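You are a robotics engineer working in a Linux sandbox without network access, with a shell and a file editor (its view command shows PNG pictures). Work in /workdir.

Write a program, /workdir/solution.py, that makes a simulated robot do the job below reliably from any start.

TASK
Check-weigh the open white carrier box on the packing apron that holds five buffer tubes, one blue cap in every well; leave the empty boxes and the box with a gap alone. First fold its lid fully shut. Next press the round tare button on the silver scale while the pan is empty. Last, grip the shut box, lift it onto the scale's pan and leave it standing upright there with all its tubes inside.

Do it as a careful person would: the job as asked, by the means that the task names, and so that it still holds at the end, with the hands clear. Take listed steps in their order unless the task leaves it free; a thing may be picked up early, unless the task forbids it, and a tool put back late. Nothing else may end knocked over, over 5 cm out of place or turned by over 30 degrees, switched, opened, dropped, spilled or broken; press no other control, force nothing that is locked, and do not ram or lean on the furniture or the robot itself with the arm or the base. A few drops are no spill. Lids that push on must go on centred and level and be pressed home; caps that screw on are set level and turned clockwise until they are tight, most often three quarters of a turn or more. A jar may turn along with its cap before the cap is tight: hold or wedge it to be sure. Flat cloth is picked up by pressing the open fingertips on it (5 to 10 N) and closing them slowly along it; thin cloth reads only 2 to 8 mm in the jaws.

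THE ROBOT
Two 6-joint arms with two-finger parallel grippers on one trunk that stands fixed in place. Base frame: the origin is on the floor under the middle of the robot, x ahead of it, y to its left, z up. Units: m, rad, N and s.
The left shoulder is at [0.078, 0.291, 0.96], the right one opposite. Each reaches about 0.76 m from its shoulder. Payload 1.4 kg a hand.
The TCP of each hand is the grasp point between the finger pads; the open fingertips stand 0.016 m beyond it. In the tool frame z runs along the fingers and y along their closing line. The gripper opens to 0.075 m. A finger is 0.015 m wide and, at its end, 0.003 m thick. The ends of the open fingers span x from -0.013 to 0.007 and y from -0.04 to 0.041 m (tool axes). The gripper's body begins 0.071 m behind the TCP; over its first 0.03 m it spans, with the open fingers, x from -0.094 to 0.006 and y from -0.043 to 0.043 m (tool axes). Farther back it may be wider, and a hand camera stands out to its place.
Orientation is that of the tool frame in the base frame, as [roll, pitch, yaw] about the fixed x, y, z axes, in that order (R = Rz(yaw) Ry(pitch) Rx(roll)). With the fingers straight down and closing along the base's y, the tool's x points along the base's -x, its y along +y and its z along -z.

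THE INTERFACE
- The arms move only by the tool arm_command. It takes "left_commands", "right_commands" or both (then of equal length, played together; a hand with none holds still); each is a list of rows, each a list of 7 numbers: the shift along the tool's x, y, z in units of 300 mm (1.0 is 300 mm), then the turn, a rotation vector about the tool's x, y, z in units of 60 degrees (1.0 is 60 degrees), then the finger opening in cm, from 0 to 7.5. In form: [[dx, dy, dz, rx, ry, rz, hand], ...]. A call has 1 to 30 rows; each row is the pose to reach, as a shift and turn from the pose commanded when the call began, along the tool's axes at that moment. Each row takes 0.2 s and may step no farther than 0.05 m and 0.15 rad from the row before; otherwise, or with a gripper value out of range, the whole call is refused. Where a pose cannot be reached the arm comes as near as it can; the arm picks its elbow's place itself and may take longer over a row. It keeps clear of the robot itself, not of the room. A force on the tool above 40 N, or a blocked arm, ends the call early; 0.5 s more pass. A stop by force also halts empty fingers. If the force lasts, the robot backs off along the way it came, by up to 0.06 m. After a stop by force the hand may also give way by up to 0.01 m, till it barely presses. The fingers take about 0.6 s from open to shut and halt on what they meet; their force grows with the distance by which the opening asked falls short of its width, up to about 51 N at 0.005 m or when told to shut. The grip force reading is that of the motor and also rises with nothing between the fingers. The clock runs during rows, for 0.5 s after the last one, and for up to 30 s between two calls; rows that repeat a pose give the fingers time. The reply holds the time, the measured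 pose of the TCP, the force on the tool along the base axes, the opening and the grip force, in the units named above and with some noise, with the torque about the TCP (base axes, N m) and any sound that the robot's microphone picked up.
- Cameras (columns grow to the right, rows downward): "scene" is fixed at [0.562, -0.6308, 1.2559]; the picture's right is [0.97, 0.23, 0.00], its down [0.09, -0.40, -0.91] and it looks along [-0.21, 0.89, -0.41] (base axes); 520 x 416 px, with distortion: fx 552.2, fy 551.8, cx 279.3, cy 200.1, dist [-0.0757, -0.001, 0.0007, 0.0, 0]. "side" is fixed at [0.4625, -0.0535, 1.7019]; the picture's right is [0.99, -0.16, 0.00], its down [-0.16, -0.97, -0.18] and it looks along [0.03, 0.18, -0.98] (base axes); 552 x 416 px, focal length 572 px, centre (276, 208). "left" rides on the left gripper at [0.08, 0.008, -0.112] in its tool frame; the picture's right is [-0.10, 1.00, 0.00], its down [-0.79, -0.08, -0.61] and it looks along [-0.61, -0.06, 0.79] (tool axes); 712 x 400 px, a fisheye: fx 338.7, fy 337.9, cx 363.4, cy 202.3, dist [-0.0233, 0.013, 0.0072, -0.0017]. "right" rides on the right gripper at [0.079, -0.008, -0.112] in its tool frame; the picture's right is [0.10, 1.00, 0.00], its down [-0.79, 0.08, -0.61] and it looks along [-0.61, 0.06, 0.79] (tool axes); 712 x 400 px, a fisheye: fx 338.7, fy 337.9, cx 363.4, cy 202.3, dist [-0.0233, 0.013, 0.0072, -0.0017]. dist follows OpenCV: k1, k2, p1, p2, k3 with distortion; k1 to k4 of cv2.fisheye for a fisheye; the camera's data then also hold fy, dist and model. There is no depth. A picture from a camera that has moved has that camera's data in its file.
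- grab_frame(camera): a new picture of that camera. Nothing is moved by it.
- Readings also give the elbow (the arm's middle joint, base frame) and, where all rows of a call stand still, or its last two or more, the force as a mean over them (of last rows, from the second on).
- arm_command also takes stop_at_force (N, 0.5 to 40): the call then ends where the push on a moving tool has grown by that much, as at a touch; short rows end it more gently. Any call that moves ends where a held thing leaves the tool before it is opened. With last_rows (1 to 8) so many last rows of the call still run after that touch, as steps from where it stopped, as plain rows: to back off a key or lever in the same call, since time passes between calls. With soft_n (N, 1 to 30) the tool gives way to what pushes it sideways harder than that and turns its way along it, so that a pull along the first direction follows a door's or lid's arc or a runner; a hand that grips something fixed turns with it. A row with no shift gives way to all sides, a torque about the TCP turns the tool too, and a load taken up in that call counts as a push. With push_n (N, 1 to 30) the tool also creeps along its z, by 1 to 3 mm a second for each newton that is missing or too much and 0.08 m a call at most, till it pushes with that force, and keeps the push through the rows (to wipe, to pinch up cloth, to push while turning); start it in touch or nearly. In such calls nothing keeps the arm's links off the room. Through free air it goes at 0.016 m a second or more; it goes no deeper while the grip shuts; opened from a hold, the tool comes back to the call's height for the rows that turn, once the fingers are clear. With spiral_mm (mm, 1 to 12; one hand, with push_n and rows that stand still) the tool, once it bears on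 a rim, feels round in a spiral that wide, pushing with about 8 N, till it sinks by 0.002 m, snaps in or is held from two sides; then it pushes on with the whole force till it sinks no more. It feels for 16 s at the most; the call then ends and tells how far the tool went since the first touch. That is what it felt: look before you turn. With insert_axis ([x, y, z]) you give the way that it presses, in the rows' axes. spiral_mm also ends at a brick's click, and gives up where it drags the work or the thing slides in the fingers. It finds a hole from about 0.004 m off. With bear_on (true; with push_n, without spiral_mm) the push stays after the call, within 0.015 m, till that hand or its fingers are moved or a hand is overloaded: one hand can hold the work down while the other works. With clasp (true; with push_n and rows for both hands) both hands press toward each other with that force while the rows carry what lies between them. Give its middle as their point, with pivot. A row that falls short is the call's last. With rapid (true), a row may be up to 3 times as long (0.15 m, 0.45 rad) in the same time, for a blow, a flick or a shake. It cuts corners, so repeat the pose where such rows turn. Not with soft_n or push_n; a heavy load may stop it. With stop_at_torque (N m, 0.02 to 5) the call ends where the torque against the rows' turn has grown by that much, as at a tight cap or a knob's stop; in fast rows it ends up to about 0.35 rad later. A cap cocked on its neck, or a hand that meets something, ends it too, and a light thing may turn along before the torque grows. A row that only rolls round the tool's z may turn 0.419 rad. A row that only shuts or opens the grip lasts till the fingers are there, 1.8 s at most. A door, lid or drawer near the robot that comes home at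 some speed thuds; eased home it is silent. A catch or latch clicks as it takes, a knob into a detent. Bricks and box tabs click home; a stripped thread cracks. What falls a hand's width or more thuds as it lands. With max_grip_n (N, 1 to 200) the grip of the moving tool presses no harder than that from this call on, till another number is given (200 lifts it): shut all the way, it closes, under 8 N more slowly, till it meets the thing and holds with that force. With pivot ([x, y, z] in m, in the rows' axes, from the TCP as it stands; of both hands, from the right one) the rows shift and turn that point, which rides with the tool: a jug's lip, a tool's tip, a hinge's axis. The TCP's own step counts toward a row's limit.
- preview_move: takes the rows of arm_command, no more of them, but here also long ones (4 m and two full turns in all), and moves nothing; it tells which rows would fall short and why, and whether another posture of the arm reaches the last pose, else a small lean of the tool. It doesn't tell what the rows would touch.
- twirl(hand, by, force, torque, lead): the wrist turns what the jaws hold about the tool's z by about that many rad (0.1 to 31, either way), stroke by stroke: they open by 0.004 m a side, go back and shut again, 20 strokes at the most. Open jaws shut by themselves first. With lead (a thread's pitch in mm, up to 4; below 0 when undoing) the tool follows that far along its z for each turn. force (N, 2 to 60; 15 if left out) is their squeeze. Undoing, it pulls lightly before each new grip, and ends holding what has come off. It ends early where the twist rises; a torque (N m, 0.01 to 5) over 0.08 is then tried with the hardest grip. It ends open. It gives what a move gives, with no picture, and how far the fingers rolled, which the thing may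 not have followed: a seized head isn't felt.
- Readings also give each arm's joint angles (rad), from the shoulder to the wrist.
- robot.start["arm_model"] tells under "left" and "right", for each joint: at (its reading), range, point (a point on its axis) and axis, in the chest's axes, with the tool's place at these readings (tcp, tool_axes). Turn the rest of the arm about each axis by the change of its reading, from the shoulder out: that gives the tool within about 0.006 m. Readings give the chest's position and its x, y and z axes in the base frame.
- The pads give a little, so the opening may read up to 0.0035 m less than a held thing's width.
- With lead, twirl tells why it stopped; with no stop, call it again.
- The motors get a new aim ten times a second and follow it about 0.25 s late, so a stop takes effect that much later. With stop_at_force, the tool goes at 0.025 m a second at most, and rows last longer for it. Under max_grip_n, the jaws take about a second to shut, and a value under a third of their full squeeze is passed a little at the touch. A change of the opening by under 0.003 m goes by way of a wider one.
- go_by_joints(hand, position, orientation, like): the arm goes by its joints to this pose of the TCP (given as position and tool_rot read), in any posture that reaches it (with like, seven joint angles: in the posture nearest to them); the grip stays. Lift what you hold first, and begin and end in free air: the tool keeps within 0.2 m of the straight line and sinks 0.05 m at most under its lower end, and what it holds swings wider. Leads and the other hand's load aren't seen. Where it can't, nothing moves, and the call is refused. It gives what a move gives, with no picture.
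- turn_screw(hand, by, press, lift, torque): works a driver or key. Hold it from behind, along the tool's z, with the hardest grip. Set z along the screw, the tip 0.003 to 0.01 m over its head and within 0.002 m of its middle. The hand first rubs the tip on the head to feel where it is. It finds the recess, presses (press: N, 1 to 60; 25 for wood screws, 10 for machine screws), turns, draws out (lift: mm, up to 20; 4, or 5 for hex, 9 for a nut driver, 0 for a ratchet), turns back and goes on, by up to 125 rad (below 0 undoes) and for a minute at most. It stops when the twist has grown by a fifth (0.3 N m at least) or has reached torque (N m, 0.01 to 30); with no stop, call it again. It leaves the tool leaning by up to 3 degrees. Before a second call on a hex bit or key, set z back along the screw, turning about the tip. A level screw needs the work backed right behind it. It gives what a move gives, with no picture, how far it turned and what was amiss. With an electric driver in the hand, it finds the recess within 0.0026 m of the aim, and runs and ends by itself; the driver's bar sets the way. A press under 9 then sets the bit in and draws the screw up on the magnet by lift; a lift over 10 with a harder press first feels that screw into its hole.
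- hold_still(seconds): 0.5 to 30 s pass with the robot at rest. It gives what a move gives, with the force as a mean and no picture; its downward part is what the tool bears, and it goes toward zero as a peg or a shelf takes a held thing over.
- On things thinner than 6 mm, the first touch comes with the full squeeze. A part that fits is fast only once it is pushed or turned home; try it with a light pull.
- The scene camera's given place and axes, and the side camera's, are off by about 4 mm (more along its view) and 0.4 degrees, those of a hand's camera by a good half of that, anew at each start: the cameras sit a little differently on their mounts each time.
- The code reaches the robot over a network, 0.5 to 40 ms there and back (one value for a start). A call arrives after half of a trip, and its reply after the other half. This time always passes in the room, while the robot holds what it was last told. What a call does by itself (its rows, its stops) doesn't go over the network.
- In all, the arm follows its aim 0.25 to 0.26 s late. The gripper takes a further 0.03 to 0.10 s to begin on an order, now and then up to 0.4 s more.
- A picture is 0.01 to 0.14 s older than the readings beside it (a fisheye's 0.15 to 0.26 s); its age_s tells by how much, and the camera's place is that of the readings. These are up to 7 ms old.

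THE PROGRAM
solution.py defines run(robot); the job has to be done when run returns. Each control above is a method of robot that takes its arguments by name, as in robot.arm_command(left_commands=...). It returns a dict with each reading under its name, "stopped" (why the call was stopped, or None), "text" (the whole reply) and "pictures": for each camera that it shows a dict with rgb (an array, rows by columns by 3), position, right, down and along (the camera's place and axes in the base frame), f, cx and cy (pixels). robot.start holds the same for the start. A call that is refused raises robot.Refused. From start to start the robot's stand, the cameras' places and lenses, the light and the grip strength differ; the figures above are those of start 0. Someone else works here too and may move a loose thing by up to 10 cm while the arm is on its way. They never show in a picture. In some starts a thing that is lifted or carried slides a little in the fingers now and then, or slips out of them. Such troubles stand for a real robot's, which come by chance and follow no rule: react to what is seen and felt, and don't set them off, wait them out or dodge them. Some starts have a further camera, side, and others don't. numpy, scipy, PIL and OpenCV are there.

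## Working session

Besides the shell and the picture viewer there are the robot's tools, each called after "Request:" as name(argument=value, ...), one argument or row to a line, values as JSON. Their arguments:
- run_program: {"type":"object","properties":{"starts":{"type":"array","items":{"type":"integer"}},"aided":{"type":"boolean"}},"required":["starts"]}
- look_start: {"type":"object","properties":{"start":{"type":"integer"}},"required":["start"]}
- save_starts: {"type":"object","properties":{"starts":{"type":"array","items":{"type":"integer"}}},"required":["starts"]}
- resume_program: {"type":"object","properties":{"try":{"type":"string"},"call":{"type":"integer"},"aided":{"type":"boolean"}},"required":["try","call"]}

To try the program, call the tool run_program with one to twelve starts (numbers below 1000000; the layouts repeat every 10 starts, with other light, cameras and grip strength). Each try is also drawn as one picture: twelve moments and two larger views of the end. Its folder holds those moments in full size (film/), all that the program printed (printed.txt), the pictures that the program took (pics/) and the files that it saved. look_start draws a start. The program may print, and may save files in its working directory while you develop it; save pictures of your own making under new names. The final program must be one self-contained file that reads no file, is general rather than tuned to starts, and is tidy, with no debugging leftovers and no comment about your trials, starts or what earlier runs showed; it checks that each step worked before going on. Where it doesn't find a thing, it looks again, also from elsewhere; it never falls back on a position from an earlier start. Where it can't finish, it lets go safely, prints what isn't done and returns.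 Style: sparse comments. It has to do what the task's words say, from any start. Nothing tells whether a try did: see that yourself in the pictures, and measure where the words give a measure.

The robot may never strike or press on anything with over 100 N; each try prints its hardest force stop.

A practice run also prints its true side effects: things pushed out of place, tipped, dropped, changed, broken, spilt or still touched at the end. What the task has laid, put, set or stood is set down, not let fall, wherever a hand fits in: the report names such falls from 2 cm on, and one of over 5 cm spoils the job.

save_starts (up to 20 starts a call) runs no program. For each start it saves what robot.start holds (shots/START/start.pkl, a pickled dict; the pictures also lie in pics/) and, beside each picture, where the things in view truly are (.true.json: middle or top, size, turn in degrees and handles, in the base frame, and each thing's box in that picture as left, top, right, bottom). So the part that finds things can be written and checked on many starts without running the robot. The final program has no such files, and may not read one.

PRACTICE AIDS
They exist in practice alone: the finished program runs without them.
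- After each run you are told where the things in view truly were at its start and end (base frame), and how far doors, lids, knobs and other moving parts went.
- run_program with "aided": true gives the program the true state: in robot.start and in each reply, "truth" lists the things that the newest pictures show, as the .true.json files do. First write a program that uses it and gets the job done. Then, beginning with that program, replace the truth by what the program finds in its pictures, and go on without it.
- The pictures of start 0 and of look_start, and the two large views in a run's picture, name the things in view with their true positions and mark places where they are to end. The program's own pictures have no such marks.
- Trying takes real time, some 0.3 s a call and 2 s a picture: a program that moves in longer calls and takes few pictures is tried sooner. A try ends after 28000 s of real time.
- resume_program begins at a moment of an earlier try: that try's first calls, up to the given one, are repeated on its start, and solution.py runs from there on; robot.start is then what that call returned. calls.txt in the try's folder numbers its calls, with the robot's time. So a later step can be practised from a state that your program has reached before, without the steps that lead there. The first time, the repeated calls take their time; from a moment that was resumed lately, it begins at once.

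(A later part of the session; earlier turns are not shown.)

Request:
run_program(
  starts=[100,101,102,103,104,105,106,107,108,109,110,111],
  aided=false,
)

```text
start 100: the program ran to its end; ended at 171 s after 170 calls; force stops 0; side effects: none; picture: runs/021_start100/film.png
truly, at the start (base frame, m): box lid middle [0.6, 0.167, 0.883], turned to 120.0 degrees (shut 0.0, open 115.0); check scale tare button middle [0.512, -0.095, 0.839], slid to -0.0 (shut 0.0, open 0.002); carrier box middle [0.6, 0.15, 0.845], turned 0.0 degrees; check scale pan top [0.588, -0.05, 0.838], turned -90.0 degrees; check scale middle [0.57, -0.05, 0.829], turned -90.0 degrees; packed small tube middle [0.57, 0.15, 0.845], turned 0.0 degrees; packed small tube middle [0.585, 0.15, 0.845], turned 37.0 degrees; red-capped old-lot tube middle [0.73, -0.281, 0.83], turned -101.0 degrees; steel tray middle [0.735, -0.285, 0.828], turned -95.0 degrees; loose small tube middle [0.735, -0.311, 0.83], turned -78.0 degrees; loose small tube middle [0.736, -0.245, 0.83], turned -113.0 degrees; packed small tube middle [0.6, 0.15, 0.845], turned 74.0 degrees; racked small tube middle [0.725, -0.178, 0.846], turned -55.0 degrees; racked small tube middle [0.723, -0.152, 0.846], turned -78.0 degrees; packed small tube middle [0.615, 0.15, 0.845], turned 111.0 degrees; racked small tube middle [0.722, -0.126, 0.846], turned -101.0 degrees
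truly, at the end (base frame, m): box lid middle [0.59, -0.053, 0.889], turned to -0.0 degrees (shut 0.0, open 115.0); check scale tare button middle [0.512, -0.095, 0.839], slid to -0.0 (shut 0.0, open 0.002); carrier box middle [0.592, -0.052, 0.863], turned -50.0 degrees; check scale pan top [0.588, -0.05, 0.838], turned -90.0 degrees; packed small tube middle [0.572, -0.029, 0.863], turned -50.0 degrees; packed small tube middle [0.582, -0.04, 0.863], turned -13.0 degrees; packed small tube middle [0.592, -0.052, 0.863], turned 24.0 degrees; check scale middle [0.57, -0.05, 0.829], turned -90.0 degrees; packed small tube middle [0.601, -0.063, 0.863], turned 61.0 degrees; packed small tube middle [0.611, -0.075, 0.863], turned 98.0 degrees; top drawer middle [0.542, 0.19, 0.655], slid to 0.0 (shut 0.0, open 0.34)
truly, parts that move: box lid turns from 0 (shut) to 115 (open) degrees: 120 at the start, -0 to 120 on the way, -0 at the end; check scale tare button slides from 0 (shut) to 2 (open) mm: -0 at the start, -0 to 2 on the way, -0 at the end; top drawer slides from 0 (shut) to 340 (open) mm: 0 at the start, 0 to 0 on the way, 0 at the end; box lid turns from 0 (shut) to 115 (open) degrees: 120 at the start, 18.9 to 120 on the way, 18.9 at the end; box lid turns from 0 (shut) to 115 (open) degrees: 120 at the start, 120 to 120 on the way, 120 at the end; box lid turns from 0 (shut) to 115 (open) degrees: 120 at the start, 120 to 120 on the way, 120 at the end; box lid turns from 0 (shut) to 115 (open) degrees: 13.9 at the start, 13.9 to 13.9 on the way, 13.9 at the end; box lid turns from 0 (shut) to 115 (open) degrees: 6.1 at the start, -0 to 6.1 on the way, -0 at the end
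Done: the shut box stands on the tared scale.

start 101: the program ran to its end; ended at 209 s after 197 calls; force stops 0; side effects: none; picture: runs/021_start101/film.png
truly, at the start (base frame, m): box lid middle [0.55, 0.067, 0.883], turned to 120.0 degrees (shut 0.0, open 115.0); check scale tare button middle [0.462, -0.195, 0.839], slid to -0.0 (shut 0.0, open 0.002); carrier box middle [0.55, 0.05, 0.845], turned 0.0 degrees; check scale pan top [0.538, -0.15, 0.838], turned -90.0 degrees; check scale middle [0.52, -0.15, 0.829], turned -90.0 degrees; packed small tube middle [0.52, 0.05, 0.845], turned 0.0 degrees; packed small tube middle [0.535, 0.05, 0.845], turned 37.0 degrees; packed small tube middle [0.55, 0.05, 0.845], turned 74.0 degrees; packed small tube middle [0.565, 0.05, 0.845], turned 111.0 degrees; packed small tube middle [0.58, 0.05, 0.845], turned 148.0 degrees; check button middle [0.696, 0.348, 0.895], slid to -0.0 (shut 0.0, open 0.004); index button middle [0.696, 0.413, 0.895], slid to -0.0 (shut 0.0, open 0.004); loose small tube middle [0.64, -0.102, 0.826], turned 1.0 degrees
truly, at the end (base frame, m): box lid middle [0.544, -0.15, 0.889], turned to 0.0 degrees (shut 0.0, open 115.0); check scale tare button middle [0.462, -0.195, 0.839], slid to -0.0 (shut 0.0, open 0.002); carrier box middle [0.542, -0.149, 0.863], turned 60.0 degrees; check scale pan top [0.538, -0.15, 0.838], turned -90.0 degrees; packed small tube middle [0.526, -0.175, 0.863], turned 67.0 degrees; packed small tube middle [0.534, -0.162, 0.863], turned 97.0 degrees; packed small tube middle [0.543, -0.149, 0.863], turned 135.0 degrees; check scale middle [0.52, -0.15, 0.829], turned -90.0 degrees; packed small tube middle [0.549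, -0.137, 0.863], turned 170.0 degrees; packed small tube middle [0.557, -0.122, 0.863], turned -155.0 degrees; racked small tube middle [0.672, -0.226, 0.846], turned -101.0 degrees; racked small tube middle [0.671, -0.2, 0.846], turned -124.0 degrees; racked small tube middle [0.673, -0.252, 0.846], turned -78.0 degrees; racked small tube middle [0.669, -0.174, 0.846], turned -147.0 degrees; racked small tube middle [0.675, -0.278, 0.846], turned -55.0 degrees; loose small tube middle [0.64, -0.102, 0.826], turned 1.0 degrees
truly, parts that move: box lid turns from 0 (shut) to 115 (open) degrees: 120 at the start, -0 to 120 on the way, 0 at the end; check scale tare button slides from 0 (shut) to 2 (open) mm: -0 at the start, -0 to 2 on the way, -0 at the end; check button slides from 0 (shut) to 4 (open) mm: -0 at the start, -0 to -0 on the way, -0 at the end; index button slides from 0 (shut) to 4 (open) mm: -0 at the start, -0 to -0 on the way, -0 at the end; box lid turns from 0 (shut) to 115 (open) degrees: 120 at the start, -0 to 120 on the way, -0 at the end; box lid turns from 0 (shut) to 115 (open) degrees: 120 at the start, 120 to 120 on the way, 120 at the end; top drawer slides from 0 (shut) to 340 (open) mm: 0 at the start, 0 to 0 on the way, 0 at the end; box lid turns from 0 (shut) to 115 (open) degrees: 120 at the start, 120 to 120 on the way, 120 at the end
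Setback: the box slid in the fingers
Done: the shut box stands on the tared scale.

start 102: the program ran to its end; ended at 158 s after 160 calls; force stops 0; side effects: none; picture: runs/021_start102/film.png
truly, at the start (base frame, m): box lid middle [0.55, 0.117, 0.883], turned to 120.0 degrees (shut 0.0, open 115.0); check scale tare button middle [0.462, -0.145, 0.839], slid to -0.0 (shut 0.0, open 0.002); carrier box middle [0.55, 0.1, 0.845], turned 0.0 degrees; check scale pan top [0.538, -0.1, 0.838], turned -90.0 degrees; check scale middle [0.52, -0.1, 0.829], turned -90.0 degrees; racked small tube middle [0.675, -0.228, 0.846], turned -55.0 degrees; red-capped old-lot tube middle [0.68, -0.331, 0.83], turned -101.0 degrees; racked small tube middle [0.673, -0.202, 0.846], turned -78.0 degrees; loose small tube middle [0.686, -0.295, 0.83], turned -113.0 degrees; steel tray middle [0.685, -0.335, 0.828], turned -95.0 degrees; loose small tube middle [0.685, -0.361, 0.83], turned -78.0 degrees; packed small tube middle [0.52, 0.1, 0.845], turned 0.0 degrees; racked small tube middle [0.672, -0.176, 0.846], turned -101.0 degrees; racked small tube middle [0.671, -0.15, 0.846], turned -124.0 degrees; packed small tube middle [0.535, 0.1, 0.845], turned 37.0 degrees; tube rack middle [0.685, -0.175, 0.831], turned -87.0 degrees
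truly, at the end (base frame, m): box lid middle [0.539, -0.1, 0.889], turned to -0.0 degrees (shut 0.0, open 115.0); check scale tare button middle [0.462, -0.145, 0.839], slid to -0.0 (shut 0.0, open 0.002); carrier box middle [0.541, -0.099, 0.863], turned -60.0 degrees; check scale pan top [0.538, -0.1, 0.838], turned -90.0 degrees; packed small tube middle [0.541, -0.099, 0.863], turned 14.0 degrees; packed small tube middle [0.549, -0.112, 0.863], turned 51.0 degrees; packed small tube middle [0.534, -0.086, 0.863], turned -23.0 degrees; packed small tube middle [0.556, -0.125, 0.863], turned 88.0 degrees; packed small tube middle [0.526, -0.073, 0.863], turned -60.0 degrees; check scale middle [0.52, -0.1, 0.829], turned -90.0 degrees; racked small tube middle [0.675, -0.228, 0.846], turned -55.0 degrees; racked small tube middle [0.673, -0.202, 0.846], turned -78.0 degrees; racked small tube middle [0.672, -0.176, 0.846], turned -101.0 degrees; racked small tube middle [0.671, -0.15, 0.846], turned -124.0 degrees; racked small tube middle [0.669, -0.124, 0.846], turned -147.0 degrees; top drawer middle [0.492, 0.14, 0.655], slid to 0.0 (shut 0.0, open 0.34)
truly, parts that move: box lid turns from 0 (shut) to 115 (open) degrees: 120 at the start, -0 to 120 on the way, -0 at the end; check scale tare button slides from 0 (shut) to 2 (open) mm: -0 at the start, -0 to 2 on the way, -0 at the end; top drawer slides from 0 (shut) to 340 (open) mm: 0 at the start, 0 to 0 on the way, 0 at the end; box lid turns from 0 (shut) to 115 (open) degrees: 120 at the start, 120 to 120 on the way, 120 at the end; box lid turns from 0 (shut) to 115 (open) degrees: 120 at the start, 120 to 120 on the way, 120 at the end; box lid turns from 0 (shut) to 115 (open) degrees: 120 at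 the start, 120 to 120 on the way, 120 at the end; box lid turns from 0 (shut) to 115 (open) degrees: 120.5 at the start, 120.5 to 120.5 on the way, 120.5 at the end; box lid turns from 0 (shut) to 115 (open) degrees: 103.1 at the start, 18.8 to 103.1 on the way, 18.8 at the end
Done: the shut box stands on the tared scale.

start 103: the program ran to its end; ended at 175 s after 172 calls; force stops 0; side effects: none; picture: runs/021_start103/film.png
truly, at the start (base frame, m): box lid middle [0.6, 0.167, 0.883], turned to 120.0 degrees (shut 0.0, open 115.0); check scale tare button middle [0.512, -0.095, 0.839], slid to -0.0 (shut 0.0, open 0.002); carrier box middle [0.6, 0.15, 0.845], turned 0.0 degrees; check scale pan top [0.588, -0.05, 0.838], turned -90.0 degrees; packed small tube middle [0.57, 0.15, 0.845], turned 0.0 degrees; packed small tube middle [0.585, 0.15, 0.845], turned 37.0 degrees; packed small tube middle [0.6, 0.15, 0.845], turned 74.0 degrees; check scale middle [0.57, -0.05, 0.829], turned -90.0 degrees; packed small tube middle [0.615, 0.15, 0.845], turned 111.0 degrees; packed small tube middle [0.63, 0.15, 0.845], turned 148.0 degrees
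truly, at the end (base frame, m): box lid middle [0.592, -0.054, 0.889], turned to -0.0 degrees (shut 0.0, open 115.0); check scale tare button middle [0.512, -0.095, 0.839], slid to -0.0 (shut 0.0, open 0.002); carrier box middle [0.593, -0.053, 0.863], turned -60.0 degrees; check scale pan top [0.588, -0.05, 0.838], turned -90.0 degrees; packed small tube middle [0.601, -0.066, 0.863], turned 52.0 degrees; packed small tube middle [0.609, -0.079, 0.863], turned 88.0 degrees; packed small tube middle [0.594, -0.053, 0.863], turned 14.0 degrees; check scale middle [0.57, -0.05, 0.829], turned -90.0 degrees; packed small tube middle [0.586, -0.04, 0.863], turned -22.0 degrees; packed small tube middle [0.579, -0.027, 0.863], turned -60.0 degrees; top drawer middle [0.542, 0.19, 0.655], slid to 0.0 (shut 0.0, open 0.34)
truly, parts that move: box lid turns from 0 (shut) to 115 (open) degrees: 120 at the start, -0 to 120 on the way, -0 at the end; check scale tare button slides from 0 (shut) to 2 (open) mm: -0 at the start, -0 to 2 on the way, -0 at the end; box lid turns from 0 (shut) to 115 (open) degrees: 120 at the start, 120 to 120 on the way, 120 at the end; box lid turns from 0 (shut) to 115 (open) degrees: 120 at the start, 120 to 120 on the way, 120 at the end; top drawer slides from 0 (shut) to 340 (open) mm: 0 at the start, 0 to 0 on the way, 0 at the end; box lid turns from 0 (shut) to 115 (open) degrees: 120 at the start, 120 to 120 on the way, 120 at the end; box lid turns from 0 (shut) to 115 (open) degrees: 107.5 at the start, 18.3 to 107.5 on the way, 18.3 at the end; box lid turns from 0 (shut) to 115 (open) degrees: 16.8 at the start, 16.5 to 16.8 on the way, 16.5 at the end
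Done: the shut box stands on the tared scale.

start 104: the program ran to its end; ended at 163 s after 163 calls; force stops 0; side effects: none; picture: runs/021_start104/film.png
truly, at the start (base frame, m): box lid middle [0.55, 0.067, 0.883], turned to 120.0 degrees (shut 0.0, open 115.0); check scale tare button middle [0.462, -0.195, 0.839], slid to -0.0 (shut 0.0, open 0.002); carrier box middle [0.55, 0.05, 0.845], turned 0.0 degrees; check scale pan top [0.538, -0.15, 0.838], turned -90.0 degrees; check scale middle [0.52, -0.15, 0.829], turned -90.0 degrees; packed small tube middle [0.52, 0.05, 0.845], turned 0.0 degrees; packed small tube middle [0.535, 0.05, 0.845], turned 37.0 degrees; packed small tube middle [0.55, 0.05, 0.845], turned 74.0 degrees; packed small tube middle [0.565, 0.05, 0.845], turned 111.0 degrees; packed small tube middle [0.58, 0.05, 0.845], turned 148.0 degrees; loose small tube middle [0.64, -0.102, 0.826], turned 1.0 degrees; racked small tube middle [0.669, -0.174, 0.846], turned -147.0 degrees; racked small tube middle [0.671, -0.2, 0.846], turned -124.0 degrees; racked small tube middle [0.672, -0.226, 0.846], turned -101.0 degrees; racked small tube middle [0.673, -0.252, 0.846], turned -78.0 degrees; racked small tube middle [0.675, -0.278, 0.846], turned -55.0 degrees
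truly, at the end (base frame, m): box lid middle [0.541, -0.149, 0.889], turned to -0.0 degrees (shut 0.0, open 115.0); check scale tare button middle [0.462, -0.195, 0.839], slid to -0.0 (shut 0.0, open 0.002); carrier box middle [0.539, -0.148, 0.863], turned 60.0 degrees; check scale pan top [0.538, -0.15, 0.838], turned -90.0 degrees; packed small tube middle [0.524, -0.173, 0.863], turned 58.0 degrees; packed small tube middle [0.531, -0.16, 0.863], turned 94.0 degrees; packed small tube middle [0.539, -0.147, 0.863], turned 132.0 degrees; check scale middle [0.52, -0.15, 0.829], turned -90.0 degrees; packed small tube middle [0.547, -0.134, 0.863], turned 169.0 degrees; packed small tube middle [0.555, -0.122, 0.863], turned -154.0 degrees; racked small tube middle [0.672, -0.226, 0.846], turned -101.0 degrees; racked small tube middle [0.671, -0.2, 0.846], turned -124.0 degrees; racked small tube middle [0.673, -0.252, 0.846], turned -78.0 degrees; racked small tube middle [0.669, -0.174, 0.846], turned -147.0 degrees; racked small tube middle [0.675, -0.278, 0.846], turned -55.0 degrees; loose small tube middle [0.64, -0.102, 0.826], turned 1.0 degrees
truly, parts that move: box lid turns from 0 (shut) to 115 (open) degrees: 120 at the start, -0 to 120 on the way, -0 at the end; check scale tare button slides from 0 (shut) to 2 (open) mm: -0 at the start, -0 to 2 on the way, -0 at the end; box lid turns from 0 (shut) to 115 (open) degrees: 120 at the start, 120 to 120 on the way, 120 at the end; box lid turns from 0 (shut) to 115 (open) degrees: 120 at the start, 120 to 120 on the way, 120 at the end; top drawer slides from 0 (shut) to 340 (open) mm: 0 at the start, 0 to 0 on the way, 0 at the end; check button slides from 0 (shut) to 4 (open) mm: -0 at the start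, -0 to -0 on the way, -0 at the end; box lid turns from 0 (shut) to 115 (open) degrees: 120 at the start, 120 to 120 on the way, 120 at the end; box lid turns from 0 (shut) to 115 (open) degrees: 107.6 at the start, 20.8 to 107.6 on the way, 20.8 at the end
Done: the shut box stands on the tared scale.

start 105: the program ran to its end; ended at 173 s after 168 calls; force stops 0; side effects: none; picture: runs/021_start105/film.png
truly, at the start (base frame, m): box lid middle [0.55, 0.117, 0.883], turned to 120.0 degrees (shut 0.0, open 115.0); check scale tare button middle [0.462, -0.145, 0.839], slid to -0.0 (shut 0.0, open 0.002); carrier box middle [0.55, 0.1, 0.845], turned 0.0 degrees; check scale pan top [0.538, -0.1, 0.838], turned -90.0 degrees; packed small tube middle [0.52, 0.1, 0.845], turned 0.0 degrees; packed small tube middle [0.535, 0.1, 0.845], turned 37.0 degrees; packed small tube middle [0.55, 0.1, 0.845], turned 74.0 degrees; check scale middle [0.52, -0.1, 0.829], turned -90.0 degrees; packed small tube middle [0.565, 0.1, 0.845], turned 111.0 degrees; packed small tube middle [0.58, 0.1, 0.845], turned 148.0 degrees; top drawer middle [0.492, 0.14, 0.655], slid to 0.0 (shut 0.0, open 0.34); loose small tube middle [0.64, -0.052, 0.826], turned 1.0 degrees; box lid middle [0.702, 0.147, 0.883], turned to 120.0 degrees (shut 0.0, open 115.0); carrier box middle [0.685, 0.145, 0.845], turned -82.0 degrees; racked small tube middle [0.669, -0.124, 0.846], turned -147.0 degrees
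truly, at the end (base frame, m): box lid middle [0.541, -0.104, 0.889], turned to -0.0 degrees (shut 0.0, open 115.0); check scale tare button middle [0.462, -0.145, 0.839], slid to -0.0 (shut 0.0, open 0.002); carrier box middle [0.543, -0.103, 0.863], turned -60.0 degrees; check scale pan top [0.538, -0.1, 0.838], turned -90.0 degrees; packed small tube middle [0.542, -0.103, 0.863], turned 15.0 degrees; packed small tube middle [0.55, -0.116, 0.863], turned 51.0 degrees; packed small tube middle [0.535, -0.09, 0.863], turned -23.0 degrees; packed small tube middle [0.558, -0.129, 0.863], turned 87.0 degrees; packed small tube middle [0.528, -0.077, 0.863], turned -61.0 degrees; check scale middle [0.52, -0.1, 0.829], turned -90.0 degrees; racked small tube middle [0.675, -0.228, 0.846], turned -55.0 degrees; racked small tube middle [0.673, -0.202, 0.846], turned -78.0 degrees; racked small tube middle [0.672, -0.176, 0.846], turned -101.0 degrees; racked small tube middle [0.671, -0.15, 0.846], turned -124.0 degrees; racked small tube middle [0.669, -0.124, 0.846], turned -147.0 degrees; top drawer middle [0.492, 0.14, 0.655], slid to 0.0 (shut 0.0, open 0.34)
truly, parts that move: box lid turns from 0 (shut) to 115 (open) degrees: 120 at the start, 19.4 to 120 on the way, 19.4 at the end; check scale tare button slides from 0 (shut) to 2 (open) mm: -0 at the start, -0 to 2 on the way, -0 at the end; top drawer slides from 0 (shut) to 340 (open) mm: 0 at the start, 0 to 0 on the way, 0 at the end; box lid turns from 0 (shut) to 115 (open) degrees: 120 at the start, 120 to 120 on the way, 120 at the end; box lid turns from 0 (shut) to 115 (open) degrees: 120 at the start, -0 to 120 on the way, -0 at the end; box lid turns from 0 (shut) to 115 (open) degrees: 120 at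 the start, 120 to 120 on the way, 120 at the end; box lid turns from 0 (shut) to 115 (open) degrees: 16 at the start, 16 to 16 on the way, 16 at the end; box lid turns from 0 (shut) to 115 (open) degrees: 7.1 at the start, 7 to 7.1 on the way, 7 at the end
Done: the shut box stands on the tared scale.

start 106: the program ran to its end; ended at 167 s after 170 calls; force stops 0; side effects: none; picture: runs/021_start106/film.png
truly, at the start (base frame, m): box lid middle [0.6, 0.167, 0.883], turned to 120.0 degrees (shut 0.0, open 115.0); check scale tare button middle [0.512, -0.095, 0.839], slid to -0.0 (shut 0.0, open 0.002); carrier box middle [0.6, 0.15, 0.845], turned 0.0 degrees; check scale pan top [0.588, -0.05, 0.838], turned -90.0 degrees; check scale middle [0.57, -0.05, 0.829], turned -90.0 degrees; packed small tube middle [0.57, 0.15, 0.845], turned 0.0 degrees; red-capped old-lot tube middle [0.73, -0.281, 0.83], turned -101.0 degrees; packed small tube middle [0.585, 0.15, 0.845], turned 37.0 degrees; steel tray middle [0.735, -0.285, 0.828], turned -95.0 degrees; loose small tube middle [0.735, -0.311, 0.83], turned -78.0 degrees; loose small tube middle [0.736, -0.245, 0.83], turned -113.0 degrees; racked small tube middle [0.725, -0.178, 0.846], turned -55.0 degrees; packed small tube middle [0.6, 0.15, 0.845], turned 74.0 degrees; racked small tube middle [0.723, -0.152, 0.846], turned -78.0 degrees; packed small tube middle [0.615, 0.15, 0.845], turned 111.0 degrees; racked small tube middle [0.722, -0.126, 0.846], turned -101.0 degrees
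truly, at the end (base frame, m): box lid middle [0.588, -0.055, 0.889], turned to -0.0 degrees (shut 0.0, open 115.0); check scale tare button middle [0.512, -0.095, 0.839], slid to -0.0 (shut 0.0, open 0.002); carrier box middle [0.589, -0.053, 0.863], turned -35.0 degrees; check scale pan top [0.588, -0.05, 0.838], turned -90.0 degrees; packed small tube middle [0.565, -0.035, 0.863], turned -40.0 degrees; packed small tube middle [0.577, -0.044, 0.863], turned 2.0 degrees; packed small tube middle [0.59, -0.052, 0.863], turned 37.0 degrees; check scale middle [0.57, -0.05, 0.829], turned -90.0 degrees; packed small tube middle [0.602, -0.061, 0.863], turned 74.0 degrees; packed small tube middle [0.614, -0.07, 0.863], turned 111.0 degrees; top drawer middle [0.542, 0.19, 0.655], slid to 0.0 (shut 0.0, open 0.34)
truly, parts that move: box lid turns from 0 (shut) to 115 (open) degrees: 120 at the start, -0 to 120 on the way, -0 at the end; check scale tare button slides from 0 (shut) to 2 (open) mm: -0 at the start, -0 to 2 on the way, -0 at the end; top drawer slides from 0 (shut) to 340 (open) mm: 0 at the start, 0 to 0 on the way, 0 at the end; box lid turns from 0 (shut) to 115 (open) degrees: 120 at the start, 120 to 120 on the way, 120 at the end; box lid turns from 0 (shut) to 115 (open) degrees: 120 at the start, 120 to 120 on the way, 120 at the end; box lid turns from 0 (shut) to 115 (open) degrees: 120 at the start, 120 to 120 on the way, 120 at the end; box lid turns from 0 (shut) to 115 (open) degrees: 109 at the start, 109 to 109 on the way, 109 at the end; box lid turns from 0 (shut) to 115 (open) degrees: 92.2 at the start, 22.8 to 92.2 on the way, 22.8 at the end
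Done: the shut box stands on the tared scale.

start 107: the program ran to its end; ended at 174 s after 174 calls; force stops 0; side effects: none; picture: runs/021_start107/film.png
truly, at the start (base frame, m): box lid middle [0.55, 0.067, 0.883], turned to 120.0 degrees (shut 0.0, open 115.0); check scale tare button middle [0.462, -0.195, 0.839], slid to -0.0 (shut 0.0, open 0.002); carrier box middle [0.55, 0.05, 0.845], turned 0.0 degrees; check scale pan top [0.538, -0.15, 0.838], turned -90.0 degrees; check scale middle [0.52, -0.15, 0.829], turned -90.0 degrees; packed small tube middle [0.52, 0.05, 0.845], turned 0.0 degrees; packed small tube middle [0.535, 0.05, 0.845], turned 37.0 degrees; packed small tube middle [0.55, 0.05, 0.845], turned 74.0 degrees; packed small tube middle [0.565, 0.05, 0.845], turned 111.0 degrees; packed small tube middle [0.58, 0.05, 0.845], turned 148.0 degrees; loose small tube middle [0.64, -0.102, 0.826], turned 1.0 degrees; racked small tube middle [0.669, -0.174, 0.846], turned -147.0 degrees; racked small tube middle [0.671, -0.2, 0.846], turned -124.0 degrees; racked small tube middle [0.672, -0.226, 0.846], turned -101.0 degrees; racked small tube middle [0.673, -0.252, 0.846], turned -78.0 degrees; top drawer middle [0.492, 0.09, 0.655], slid to 0.0 (shut 0.0, open 0.34)
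truly, at the end (base frame, m): box lid middle [0.546, -0.147, 0.889], turned to 0.0 degrees (shut 0.0, open 115.0); check scale tare button middle [0.462, -0.195, 0.839], slid to -0.0 (shut 0.0, open 0.002); carrier box middle [0.544, -0.146, 0.863], turned 61.0 degrees; check scale pan top [0.538, -0.15, 0.838], turned -90.0 degrees; packed small tube middle [0.529, -0.172, 0.863], turned 61.0 degrees; packed small tube middle [0.537, -0.159, 0.863], turned 98.0 degrees; packed small tube middle [0.544, -0.146, 0.863], turned 135.0 degrees; check scale middle [0.52, -0.15, 0.829], turned -90.0 degrees; packed small tube middle [0.551, -0.133, 0.863], turned 172.0 degrees; packed small tube middle [0.559, -0.12, 0.863], turned -152.0 degrees; racked small tube middle [0.672, -0.226, 0.846], turned -101.0 degrees; racked small tube middle [0.671, -0.2, 0.846], turned -124.0 degrees; racked small tube middle [0.673, -0.252, 0.846], turned -78.0 degrees; racked small tube middle [0.669, -0.174, 0.846], turned -147.0 degrees; racked small tube middle [0.675, -0.278, 0.846], turned -55.0 degrees; loose small tube middle [0.64, -0.102, 0.826], turned 1.0 degrees
truly, parts that move: box lid turns from 0 (shut) to 115 (open) degrees: 120 at the start, -0 to 120 on the way, 0 at the end; check scale tare button slides from 0 (shut) to 2 (open) mm: -0 at the start, -0 to 2 on the way, -0 at the end; top drawer slides from 0 (shut) to 340 (open) mm: 0 at the start, 0 to 0 on the way, 0 at the end; box lid turns from 0 (shut) to 115 (open) degrees: 120 at the start, 118.5 to 120 on the way, 118.5 at the end; box lid turns from 0 (shut) to 115 (open) degrees: 120 at the start, 120 to 120 on the way, 120 at the end; check button slides from 0 (shut) to 4 (open) mm: -0 at the start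, -0 to -0 on the way, -0 at the end; box lid turns from 0 (shut) to 115 (open) degrees: 120 at the start, 120 to 120 on the way, 120 at the end; box lid turns from 0 (shut) to 115 (open) degrees: 102.8 at the start, 17.5 to 102.8 on the way, 17.5 at the end
Done: the shut box stands on the tared scale.

start 108: the program ran to its end; ended at 164 s after 168 calls; force stops 0; side effects: none; picture: runs/021_start108/film.png
truly, at the start (base frame, m): box lid middle [0.55, 0.117, 0.883], turned to 120.0 degrees (shut 0.0, open 115.0); check scale tare button middle [0.462, -0.145, 0.839], slid to -0.0 (shut 0.0, open 0.002); carrier box middle [0.55, 0.1, 0.845], turned 0.0 degrees; check scale pan top [0.538, -0.1, 0.838], turned -90.0 degrees; packed small tube middle [0.52, 0.1, 0.845], turned 0.0 degrees; packed small tube middle [0.535, 0.1, 0.845], turned 37.0 degrees; packed small tube middle [0.55, 0.1, 0.845], turned 74.0 degrees; check scale middle [0.52, -0.1, 0.829], turned -90.0 degrees; packed small tube middle [0.565, 0.1, 0.845], turned 111.0 degrees; packed small tube middle [0.58, 0.1, 0.845], turned 148.0 degrees; top drawer middle [0.492, 0.14, 0.655], slid to 0.0 (shut 0.0, open 0.34); box lid middle [0.702, 0.147, 0.883], turned to 120.0 degrees (shut 0.0, open 115.0); carrier box middle [0.685, 0.145, 0.845], turned -82.0 degrees; loose small tube middle [0.64, -0.052, 0.826], turned 1.0 degrees; racked small tube middle [0.669, -0.124, 0.846], turned -147.0 degrees
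truly, at the end (base frame, m): box lid middle [0.538, -0.106, 0.889], turned to -0.0 degrees (shut 0.0, open 115.0); check scale tare button middle [0.462, -0.145, 0.839], slid to -0.0 (shut 0.0, open 0.002); carrier box middle [0.54, -0.105, 0.863], turned -61.0 degrees; check scale pan top [0.538, -0.1, 0.838], turned -90.0 degrees; packed small tube middle [0.54, -0.105, 0.863], turned 14.0 degrees; packed small tube middle [0.548, -0.118, 0.863], turned 51.0 degrees; packed small tube middle [0.532, -0.092, 0.863], turned -22.0 degrees; packed small tube middle [0.555, -0.131, 0.863], turned 88.0 degrees; packed small tube middle [0.525, -0.079, 0.863], turned -58.0 degrees; check scale middle [0.52, -0.1, 0.829], turned -90.0 degrees; racked small tube middle [0.675, -0.228, 0.846], turned -55.0 degrees; racked small tube middle [0.673, -0.202, 0.846], turned -78.0 degrees; racked small tube middle [0.672, -0.176, 0.846], turned -101.0 degrees; racked small tube middle [0.671, -0.15, 0.846], turned -124.0 degrees; racked small tube middle [0.669, -0.124, 0.846], turned -147.0 degrees; top drawer middle [0.492, 0.14, 0.655], slid to 0.0 (shut 0.0, open 0.34)
truly, parts that move: box lid turns from 0 (shut) to 115 (open) degrees: 120 at the start, 19 to 120 on the way, 19 at the end; check scale tare button slides from 0 (shut) to 2 (open) mm: -0 at the start, -0 to 2 on the way, -0 at the end; top drawer slides from 0 (shut) to 340 (open) mm: 0 at the start, 0 to 0 on the way, 0 at the end; box lid turns from 0 (shut) to 115 (open) degrees: 120 at the start, 120 to 120 on the way, 120 at the end; box lid turns from 0 (shut) to 115 (open) degrees: 120 at the start, -0 to 120 on the way, -0 at the end; box lid turns from 0 (shut) to 115 (open) degrees: 120 at the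 start, 120 to 120 on the way, 120 at the end; box lid turns from 0 (shut) to 115 (open) degrees: 15.3 at the start, 15.3 to 15.3 on the way, 15.3 at the end; box lid turns from 0 (shut) to 115 (open) degrees: 15.2 at the start, 15.2 to 15.2 on the way, 15.2 at the end
Done: the shut box stands on the tared scale.

start 109: the program ran to its end; ended at 167 s after 164 calls; force stops 0; side effects: none; picture: runs/021_start109/film.png
truly, at the start (base frame, m): box lid middle [0.55, 0.067, 0.883], turned to 120.0 degrees (shut 0.0, open 115.0); check scale tare button middle [0.462, -0.195, 0.839], slid to -0.0 (shut 0.0, open 0.002); carrier box middle [0.55, 0.05, 0.845], turned 0.0 degrees; check scale pan top [0.538, -0.15, 0.838], turned -90.0 degrees; check scale middle [0.52, -0.15, 0.829], turned -90.0 degrees; packed small tube middle [0.52, 0.05, 0.845], turned 0.0 degrees; packed small tube middle [0.535, 0.05, 0.845], turned 37.0 degrees; packed small tube middle [0.55, 0.05, 0.845], turned 74.0 degrees; packed small tube middle [0.565, 0.05, 0.845], turned 111.0 degrees; packed small tube middle [0.58, 0.05, 0.845], turned 148.0 degrees; loose small tube middle [0.64, -0.102, 0.826], turned 1.0 degrees; racked small tube middle [0.669, -0.174, 0.846], turned -147.0 degrees; racked small tube middle [0.671, -0.2, 0.846], turned -124.0 degrees; racked small tube middle [0.672, -0.226, 0.846], turned -101.0 degrees; racked small tube middle [0.673, -0.252, 0.846], turned -78.0 degrees; racked small tube middle [0.675, -0.278, 0.846], turned -55.0 degrees
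truly, at the end (base frame, m): box lid middle [0.542, -0.153, 0.889], turned to -0.0 degrees (shut 0.0, open 115.0); check scale tare button middle [0.462, -0.195, 0.839], slid to -0.0 (shut 0.0, open 0.002); carrier box middle [0.54, -0.152, 0.863], turned 60.0 degrees; check scale pan top [0.538, -0.15, 0.838], turned -90.0 degrees; packed small tube middle [0.525, -0.177, 0.863], turned 60.0 degrees; packed small tube middle [0.533, -0.164, 0.863], turned 97.0 degrees; packed small tube middle [0.54, -0.151, 0.863], turned 135.0 degrees; check scale middle [0.52, -0.15, 0.829], turned -90.0 degrees; packed small tube middle [0.548, -0.138, 0.863], turned 171.0 degrees; packed small tube middle [0.555, -0.125, 0.863], turned -153.0 degrees; racked small tube middle [0.672, -0.226, 0.846], turned -101.0 degrees; racked small tube middle [0.671, -0.2, 0.846], turned -124.0 degrees; racked small tube middle [0.673, -0.252, 0.846], turned -78.0 degrees; racked small tube middle [0.669, -0.174, 0.846], turned -147.0 degrees; racked small tube middle [0.675, -0.278, 0.846], turned -55.0 degrees; loose small tube middle [0.64, -0.102, 0.826], turned 1.0 degrees
truly, parts that move: box lid turns from 0 (shut) to 115 (open) degrees: 120 at the start, -0 to 120 on the way, -0 at the end; check scale tare button slides from 0 (shut) to 2 (open) mm: -0 at the start, -0 to 2 on the way, -0 at the end; box lid turns from 0 (shut) to 115 (open) degrees: 120 at the start, 118.1 to 120 on the way, 118.1 at the end; box lid turns from 0 (shut) to 115 (open) degrees: 120 at the start, 120 to 120 on the way, 120 at the end; top drawer slides from 0 (shut) to 340 (open) mm: 0 at the start, 0 to 0 on the way, 0 at the end; check button slides from 0 (shut) to 4 (open) mm: -0 at the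 start, -0 to -0 on the way, -0 at the end; box lid turns from 0 (shut) to 115 (open) degrees: 120 at the start, 120 to 120 on the way, 120 at the end; box lid turns from 0 (shut) to 115 (open) degrees: 106.9 at the start, 21.2 to 106.9 on the way, 21.2 at the end
Done: the shut box stands on the tared scale.

start 110: the program ran to its end; ended at 182 s after 178 calls; force stops 0; side effects: none; picture: runs/021_start110/film.png
truly, at the start (base frame, m): box lid middle [0.6, 0.167, 0.883], turned to 120.0 degrees (shut 0.0, open 115.0); check scale tare button middle [0.512, -0.095, 0.839], slid to -0.0 (shut 0.0, open 0.002); carrier box middle [0.6, 0.15, 0.845], turned 0.0 degrees; check scale pan top [0.588, -0.05, 0.838], turned -90.0 degrees; check scale middle [0.57, -0.05, 0.829], turned -90.0 degrees; packed small tube middle [0.57, 0.15, 0.845], turned 0.0 degrees; packed small tube middle [0.585, 0.15, 0.845], turned 37.0 degrees; red-capped old-lot tube middle [0.73, -0.281, 0.83], turned -101.0 degrees; steel tray middle [0.735, -0.285, 0.828], turned -95.0 degrees; loose small tube middle [0.735, -0.311, 0.83], turned -78.0 degrees; loose small tube middle [0.736, -0.245, 0.83], turned -113.0 degrees; packed small tube middle [0.6, 0.15, 0.845], turned 74.0 degrees; racked small tube middle [0.725, -0.178, 0.846], turned -55.0 degrees; racked small tube middle [0.723, -0.152, 0.846], turned -78.0 degrees; packed small tube middle [0.615, 0.15, 0.845], turned 111.0 degrees; racked small tube middle [0.722, -0.126, 0.846], turned -101.0 degrees
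truly, at the end (base frame, m): box lid middle [0.593, -0.058, 0.889], turned to -0.0 degrees (shut 0.0, open 115.0); check scale tare button middle [0.512, -0.095, 0.839], slid to -0.0 (shut 0.0, open 0.002); carrier box middle [0.595, -0.057, 0.863], turned -50.0 degrees; check scale pan top [0.588, -0.05, 0.838], turned -90.0 degrees; packed small tube middle [0.576, -0.034, 0.863], turned -50.0 degrees; packed small tube middle [0.585, -0.045, 0.863], turned -13.0 degrees; packed small tube middle [0.595, -0.057, 0.863], turned 23.0 degrees; check scale middle [0.57, -0.05, 0.829], turned -90.0 degrees; packed small tube middle [0.605, -0.068, 0.863], turned 61.0 degrees; packed small tube middle [0.614, -0.08, 0.863], turned 98.0 degrees; top drawer middle [0.542, 0.19, 0.655], slid to 0.0 (shut 0.0, open 0.34)
truly, parts that move: box lid turns from 0 (shut) to 115 (open) degrees: 120 at the start, -0 to 120 on the way, -0 at the end; check scale tare button slides from 0 (shut) to 2 (open) mm: -0 at the start, -0 to 2 on the way, -0 at the end; top drawer slides from 0 (shut) to 340 (open) mm: 0 at the start, 0 to 0 on the way, 0 at the end; box lid turns from 0 (shut) to 115 (open) degrees: 120 at the start, 120 to 120.2 on the way, 120.1 at the end; box lid turns from 0 (shut) to 115 (open) degrees: 120 at the start, 120 to 120 on the way, 120 at the end; box lid turns from 0 (shut) to 115 (open) degrees: 120 at the start, 120 to 120 on the way, 120 at the end; box lid turns from 0 (shut) to 115 (open) degrees: 105.7 at the start, 29 to 105.7 on the way, 29 at the end; box lid turns from 0 (shut) to 115 (open) degrees: 19.6 at the start, 19.6 to 19.6 on the way, 19.6 at the end
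Done: the shut box stands on the tared scale.

start 111: the program ran to its end; ended at 175 s after 179 calls; force stops 0; side effects: none; picture: runs/021_start111/film.png
truly, at the start (base frame, m): box lid middle [0.55, 0.067, 0.883], turned to 120.0 degrees (shut 0.0, open 115.0); check scale tare button middle [0.462, -0.195, 0.839], slid to -0.0 (shut 0.0, open 0.002); carrier box middle [0.55, 0.05, 0.845], turned 0.0 degrees; check scale pan top [0.538, -0.15, 0.838], turned -90.0 degrees; packed small tube middle [0.52, 0.05, 0.845], turned 0.0 degrees; check scale middle [0.52, -0.15, 0.829], turned -90.0 degrees; packed small tube middle [0.535, 0.05, 0.845], turned 37.0 degrees; packed small tube middle [0.55, 0.05, 0.845], turned 74.0 degrees; packed small tube middle [0.565, 0.05, 0.845], turned 111.0 degrees; packed small tube middle [0.58, 0.05, 0.845], turned 148.0 degrees; loose small tube middle [0.64, -0.102, 0.826], turned 1.0 degrees; racked small tube middle [0.669, -0.174, 0.846], turned -147.0 degrees; top drawer middle [0.492, 0.09, 0.655], slid to 0.0 (shut 0.0, open 0.34); racked small tube middle [0.671, -0.2, 0.846], turned -124.0 degrees; racked small tube middle [0.672, -0.226, 0.846], turned -101.0 degrees; box lid middle [0.702, 0.097, 0.883], turned to 120.0 degrees (shut 0.0, open 115.0)
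truly, at the end (base frame, m): box lid middle [0.541, -0.154, 0.889], turned to -0.0 degrees (shut 0.0, open 115.0); check scale tare button middle [0.462, -0.195, 0.839], slid to -0.0 (shut 0.0, open 0.002); carrier box middle [0.539, -0.153, 0.863], turned 60.0 degrees; check scale pan top [0.538, -0.15, 0.838], turned -90.0 degrees; packed small tube middle [0.524, -0.179, 0.863], turned 60.0 degrees; packed small tube middle [0.531, -0.166, 0.863], turned 97.0 degrees; packed small tube middle [0.539, -0.153, 0.863], turned 134.0 degrees; check scale middle [0.52, -0.15, 0.829], turned -90.0 degrees; packed small tube middle [0.546, -0.14, 0.863], turned 171.0 degrees; packed small tube middle [0.554, -0.127, 0.863], turned -152.0 degrees; racked small tube middle [0.672, -0.226, 0.846], turned -101.0 degrees; racked small tube middle [0.671, -0.2, 0.846], turned -124.0 degrees; racked small tube middle [0.673, -0.252, 0.846], turned -78.0 degrees; racked small tube middle [0.669, -0.174, 0.846], turned -147.0 degrees; racked small tube middle [0.675, -0.278, 0.846], turned -55.0 degrees; loose small tube middle [0.64, -0.102, 0.826], turned 1.0 degrees
truly, parts that move: box lid turns from 0 (shut) to 115 (open) degrees: 120 at the start, 23.2 to 120 on the way, 23.2 at the end; check scale tare button slides from 0 (shut) to 2 (open) mm: -0 at the start, -0 to 2 on the way, -0 at the end; top drawer slides from 0 (shut) to 340 (open) mm: 0 at the start, 0 to 0 on the way, 0 at the end; box lid turns from 0 (shut) to 115 (open) degrees: 120 at the start, 120 to 120 on the way, 120 at the end; box lid turns from 0 (shut) to 115 (open) degrees: 120 at the start, -0 to 120 on the way, -0 at the end; box lid turns from 0 (shut) to 115 (open) degrees: 120 at the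 start, 120 to 120 on the way, 120 at the end; check button slides from 0 (shut) to 4 (open) mm: -0 at the start, -0 to -0 on the way, -0 at the end; box lid turns from 0 (shut) to 115 (open) degrees: 22.9 at the start, 22.8 to 22.9 on the way, 22.8 at the end
Done: the shut box stands on the tared scale.
```

View /workdir/runs/021_start101/film.png

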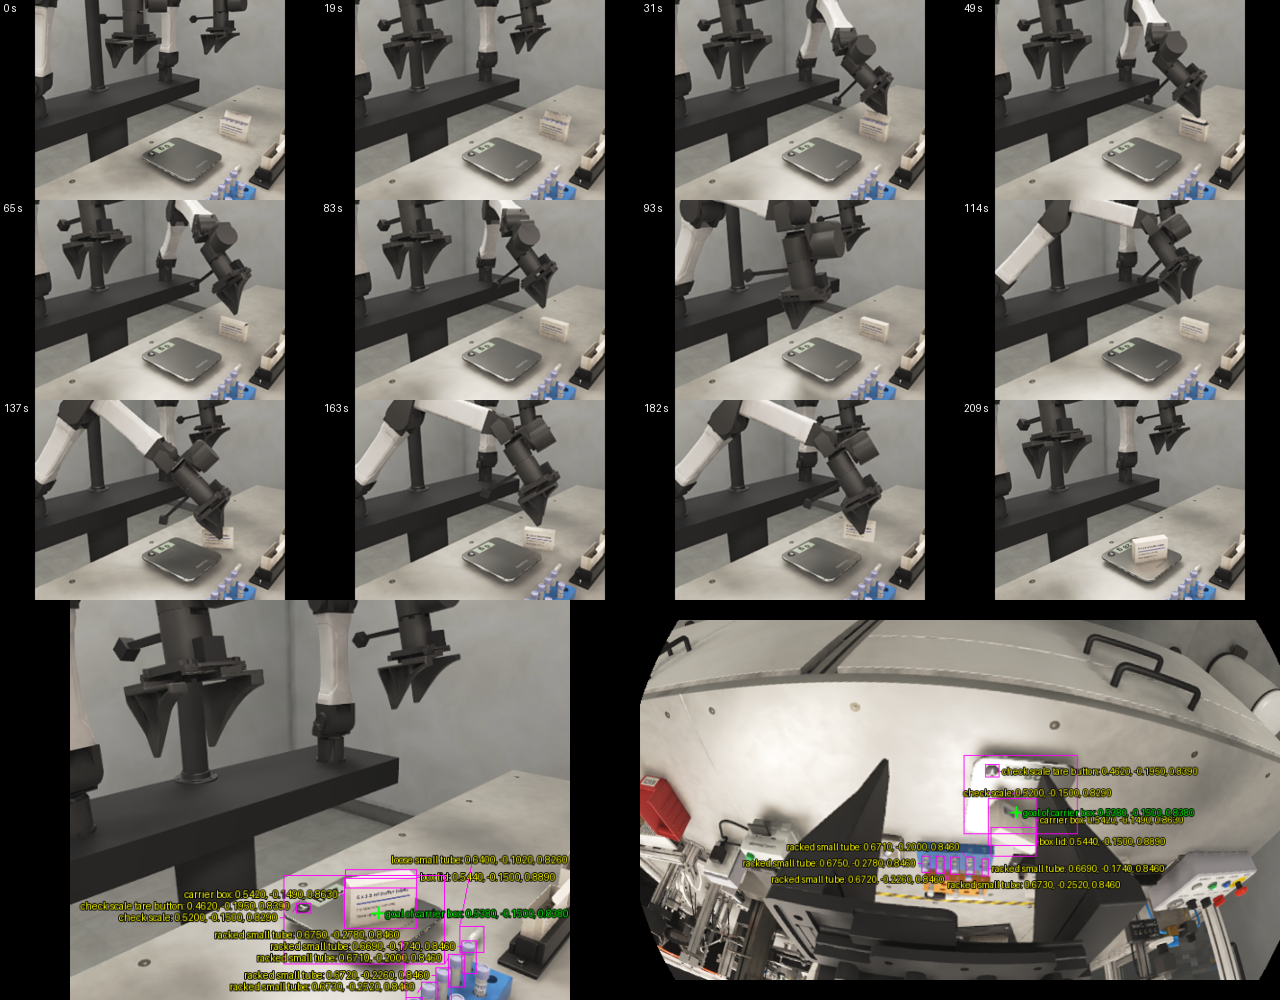

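View /workdir/runs/021_start105/film.png

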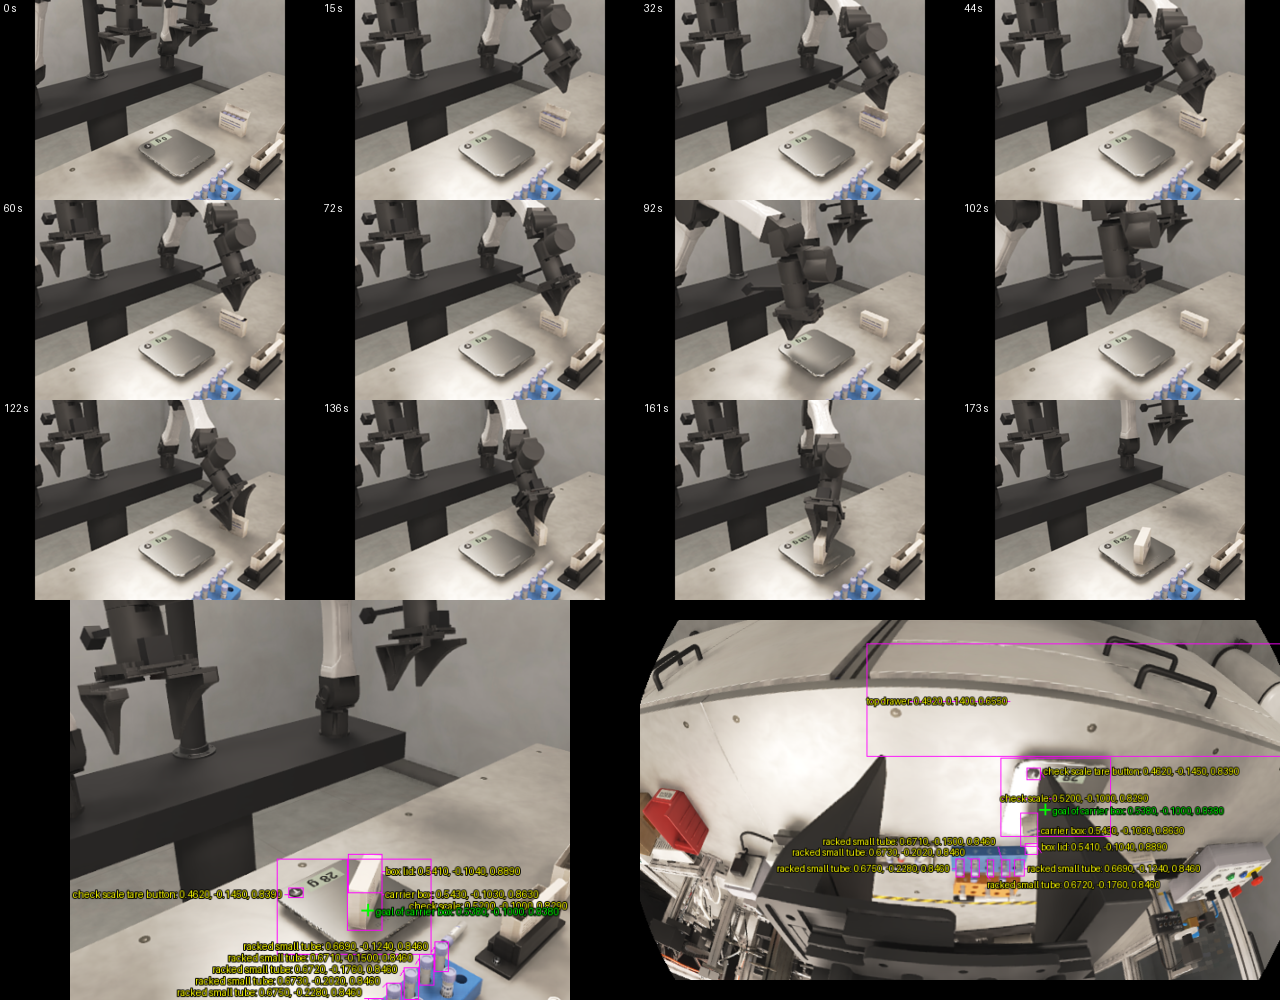

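```bash
cd /workdir && ls runs/021_start105 runs/021_start105/film && cat runs/021_start1*/printed.txt
```

```text
runs/021_start105:
calls.txt
film
film.png
pics
printed.txt
solution.py

runs/021_start105/film:
00_0s.png
01_15s.png
02_32s.png
03_44s.png
04_60s.png
05_72s.png
06_92s.png
07_102s.png
08_122s.png
09_136s.png
10_161s.png
11_173s.png
Done: the shut box stands on the tared scale.
Setback: the box slid in the fingers
Done: the shut box stands on the tared scale.
Done: the shut box stands on the tared scale.
Done: the shut box stands on the tared scale.
Done: the shut box stands on the tared scale.
Done: the shut box stands on the tared scale.
Done: the shut box stands on the tared scale.
Done: the shut box stands on the tared scale.
Done: the shut box stands on the tared scale.
Done: the shut box stands on the tared scale.
Done: the shut box stands on the tared scale.
Done: the shut box stands on the tared scale.
```

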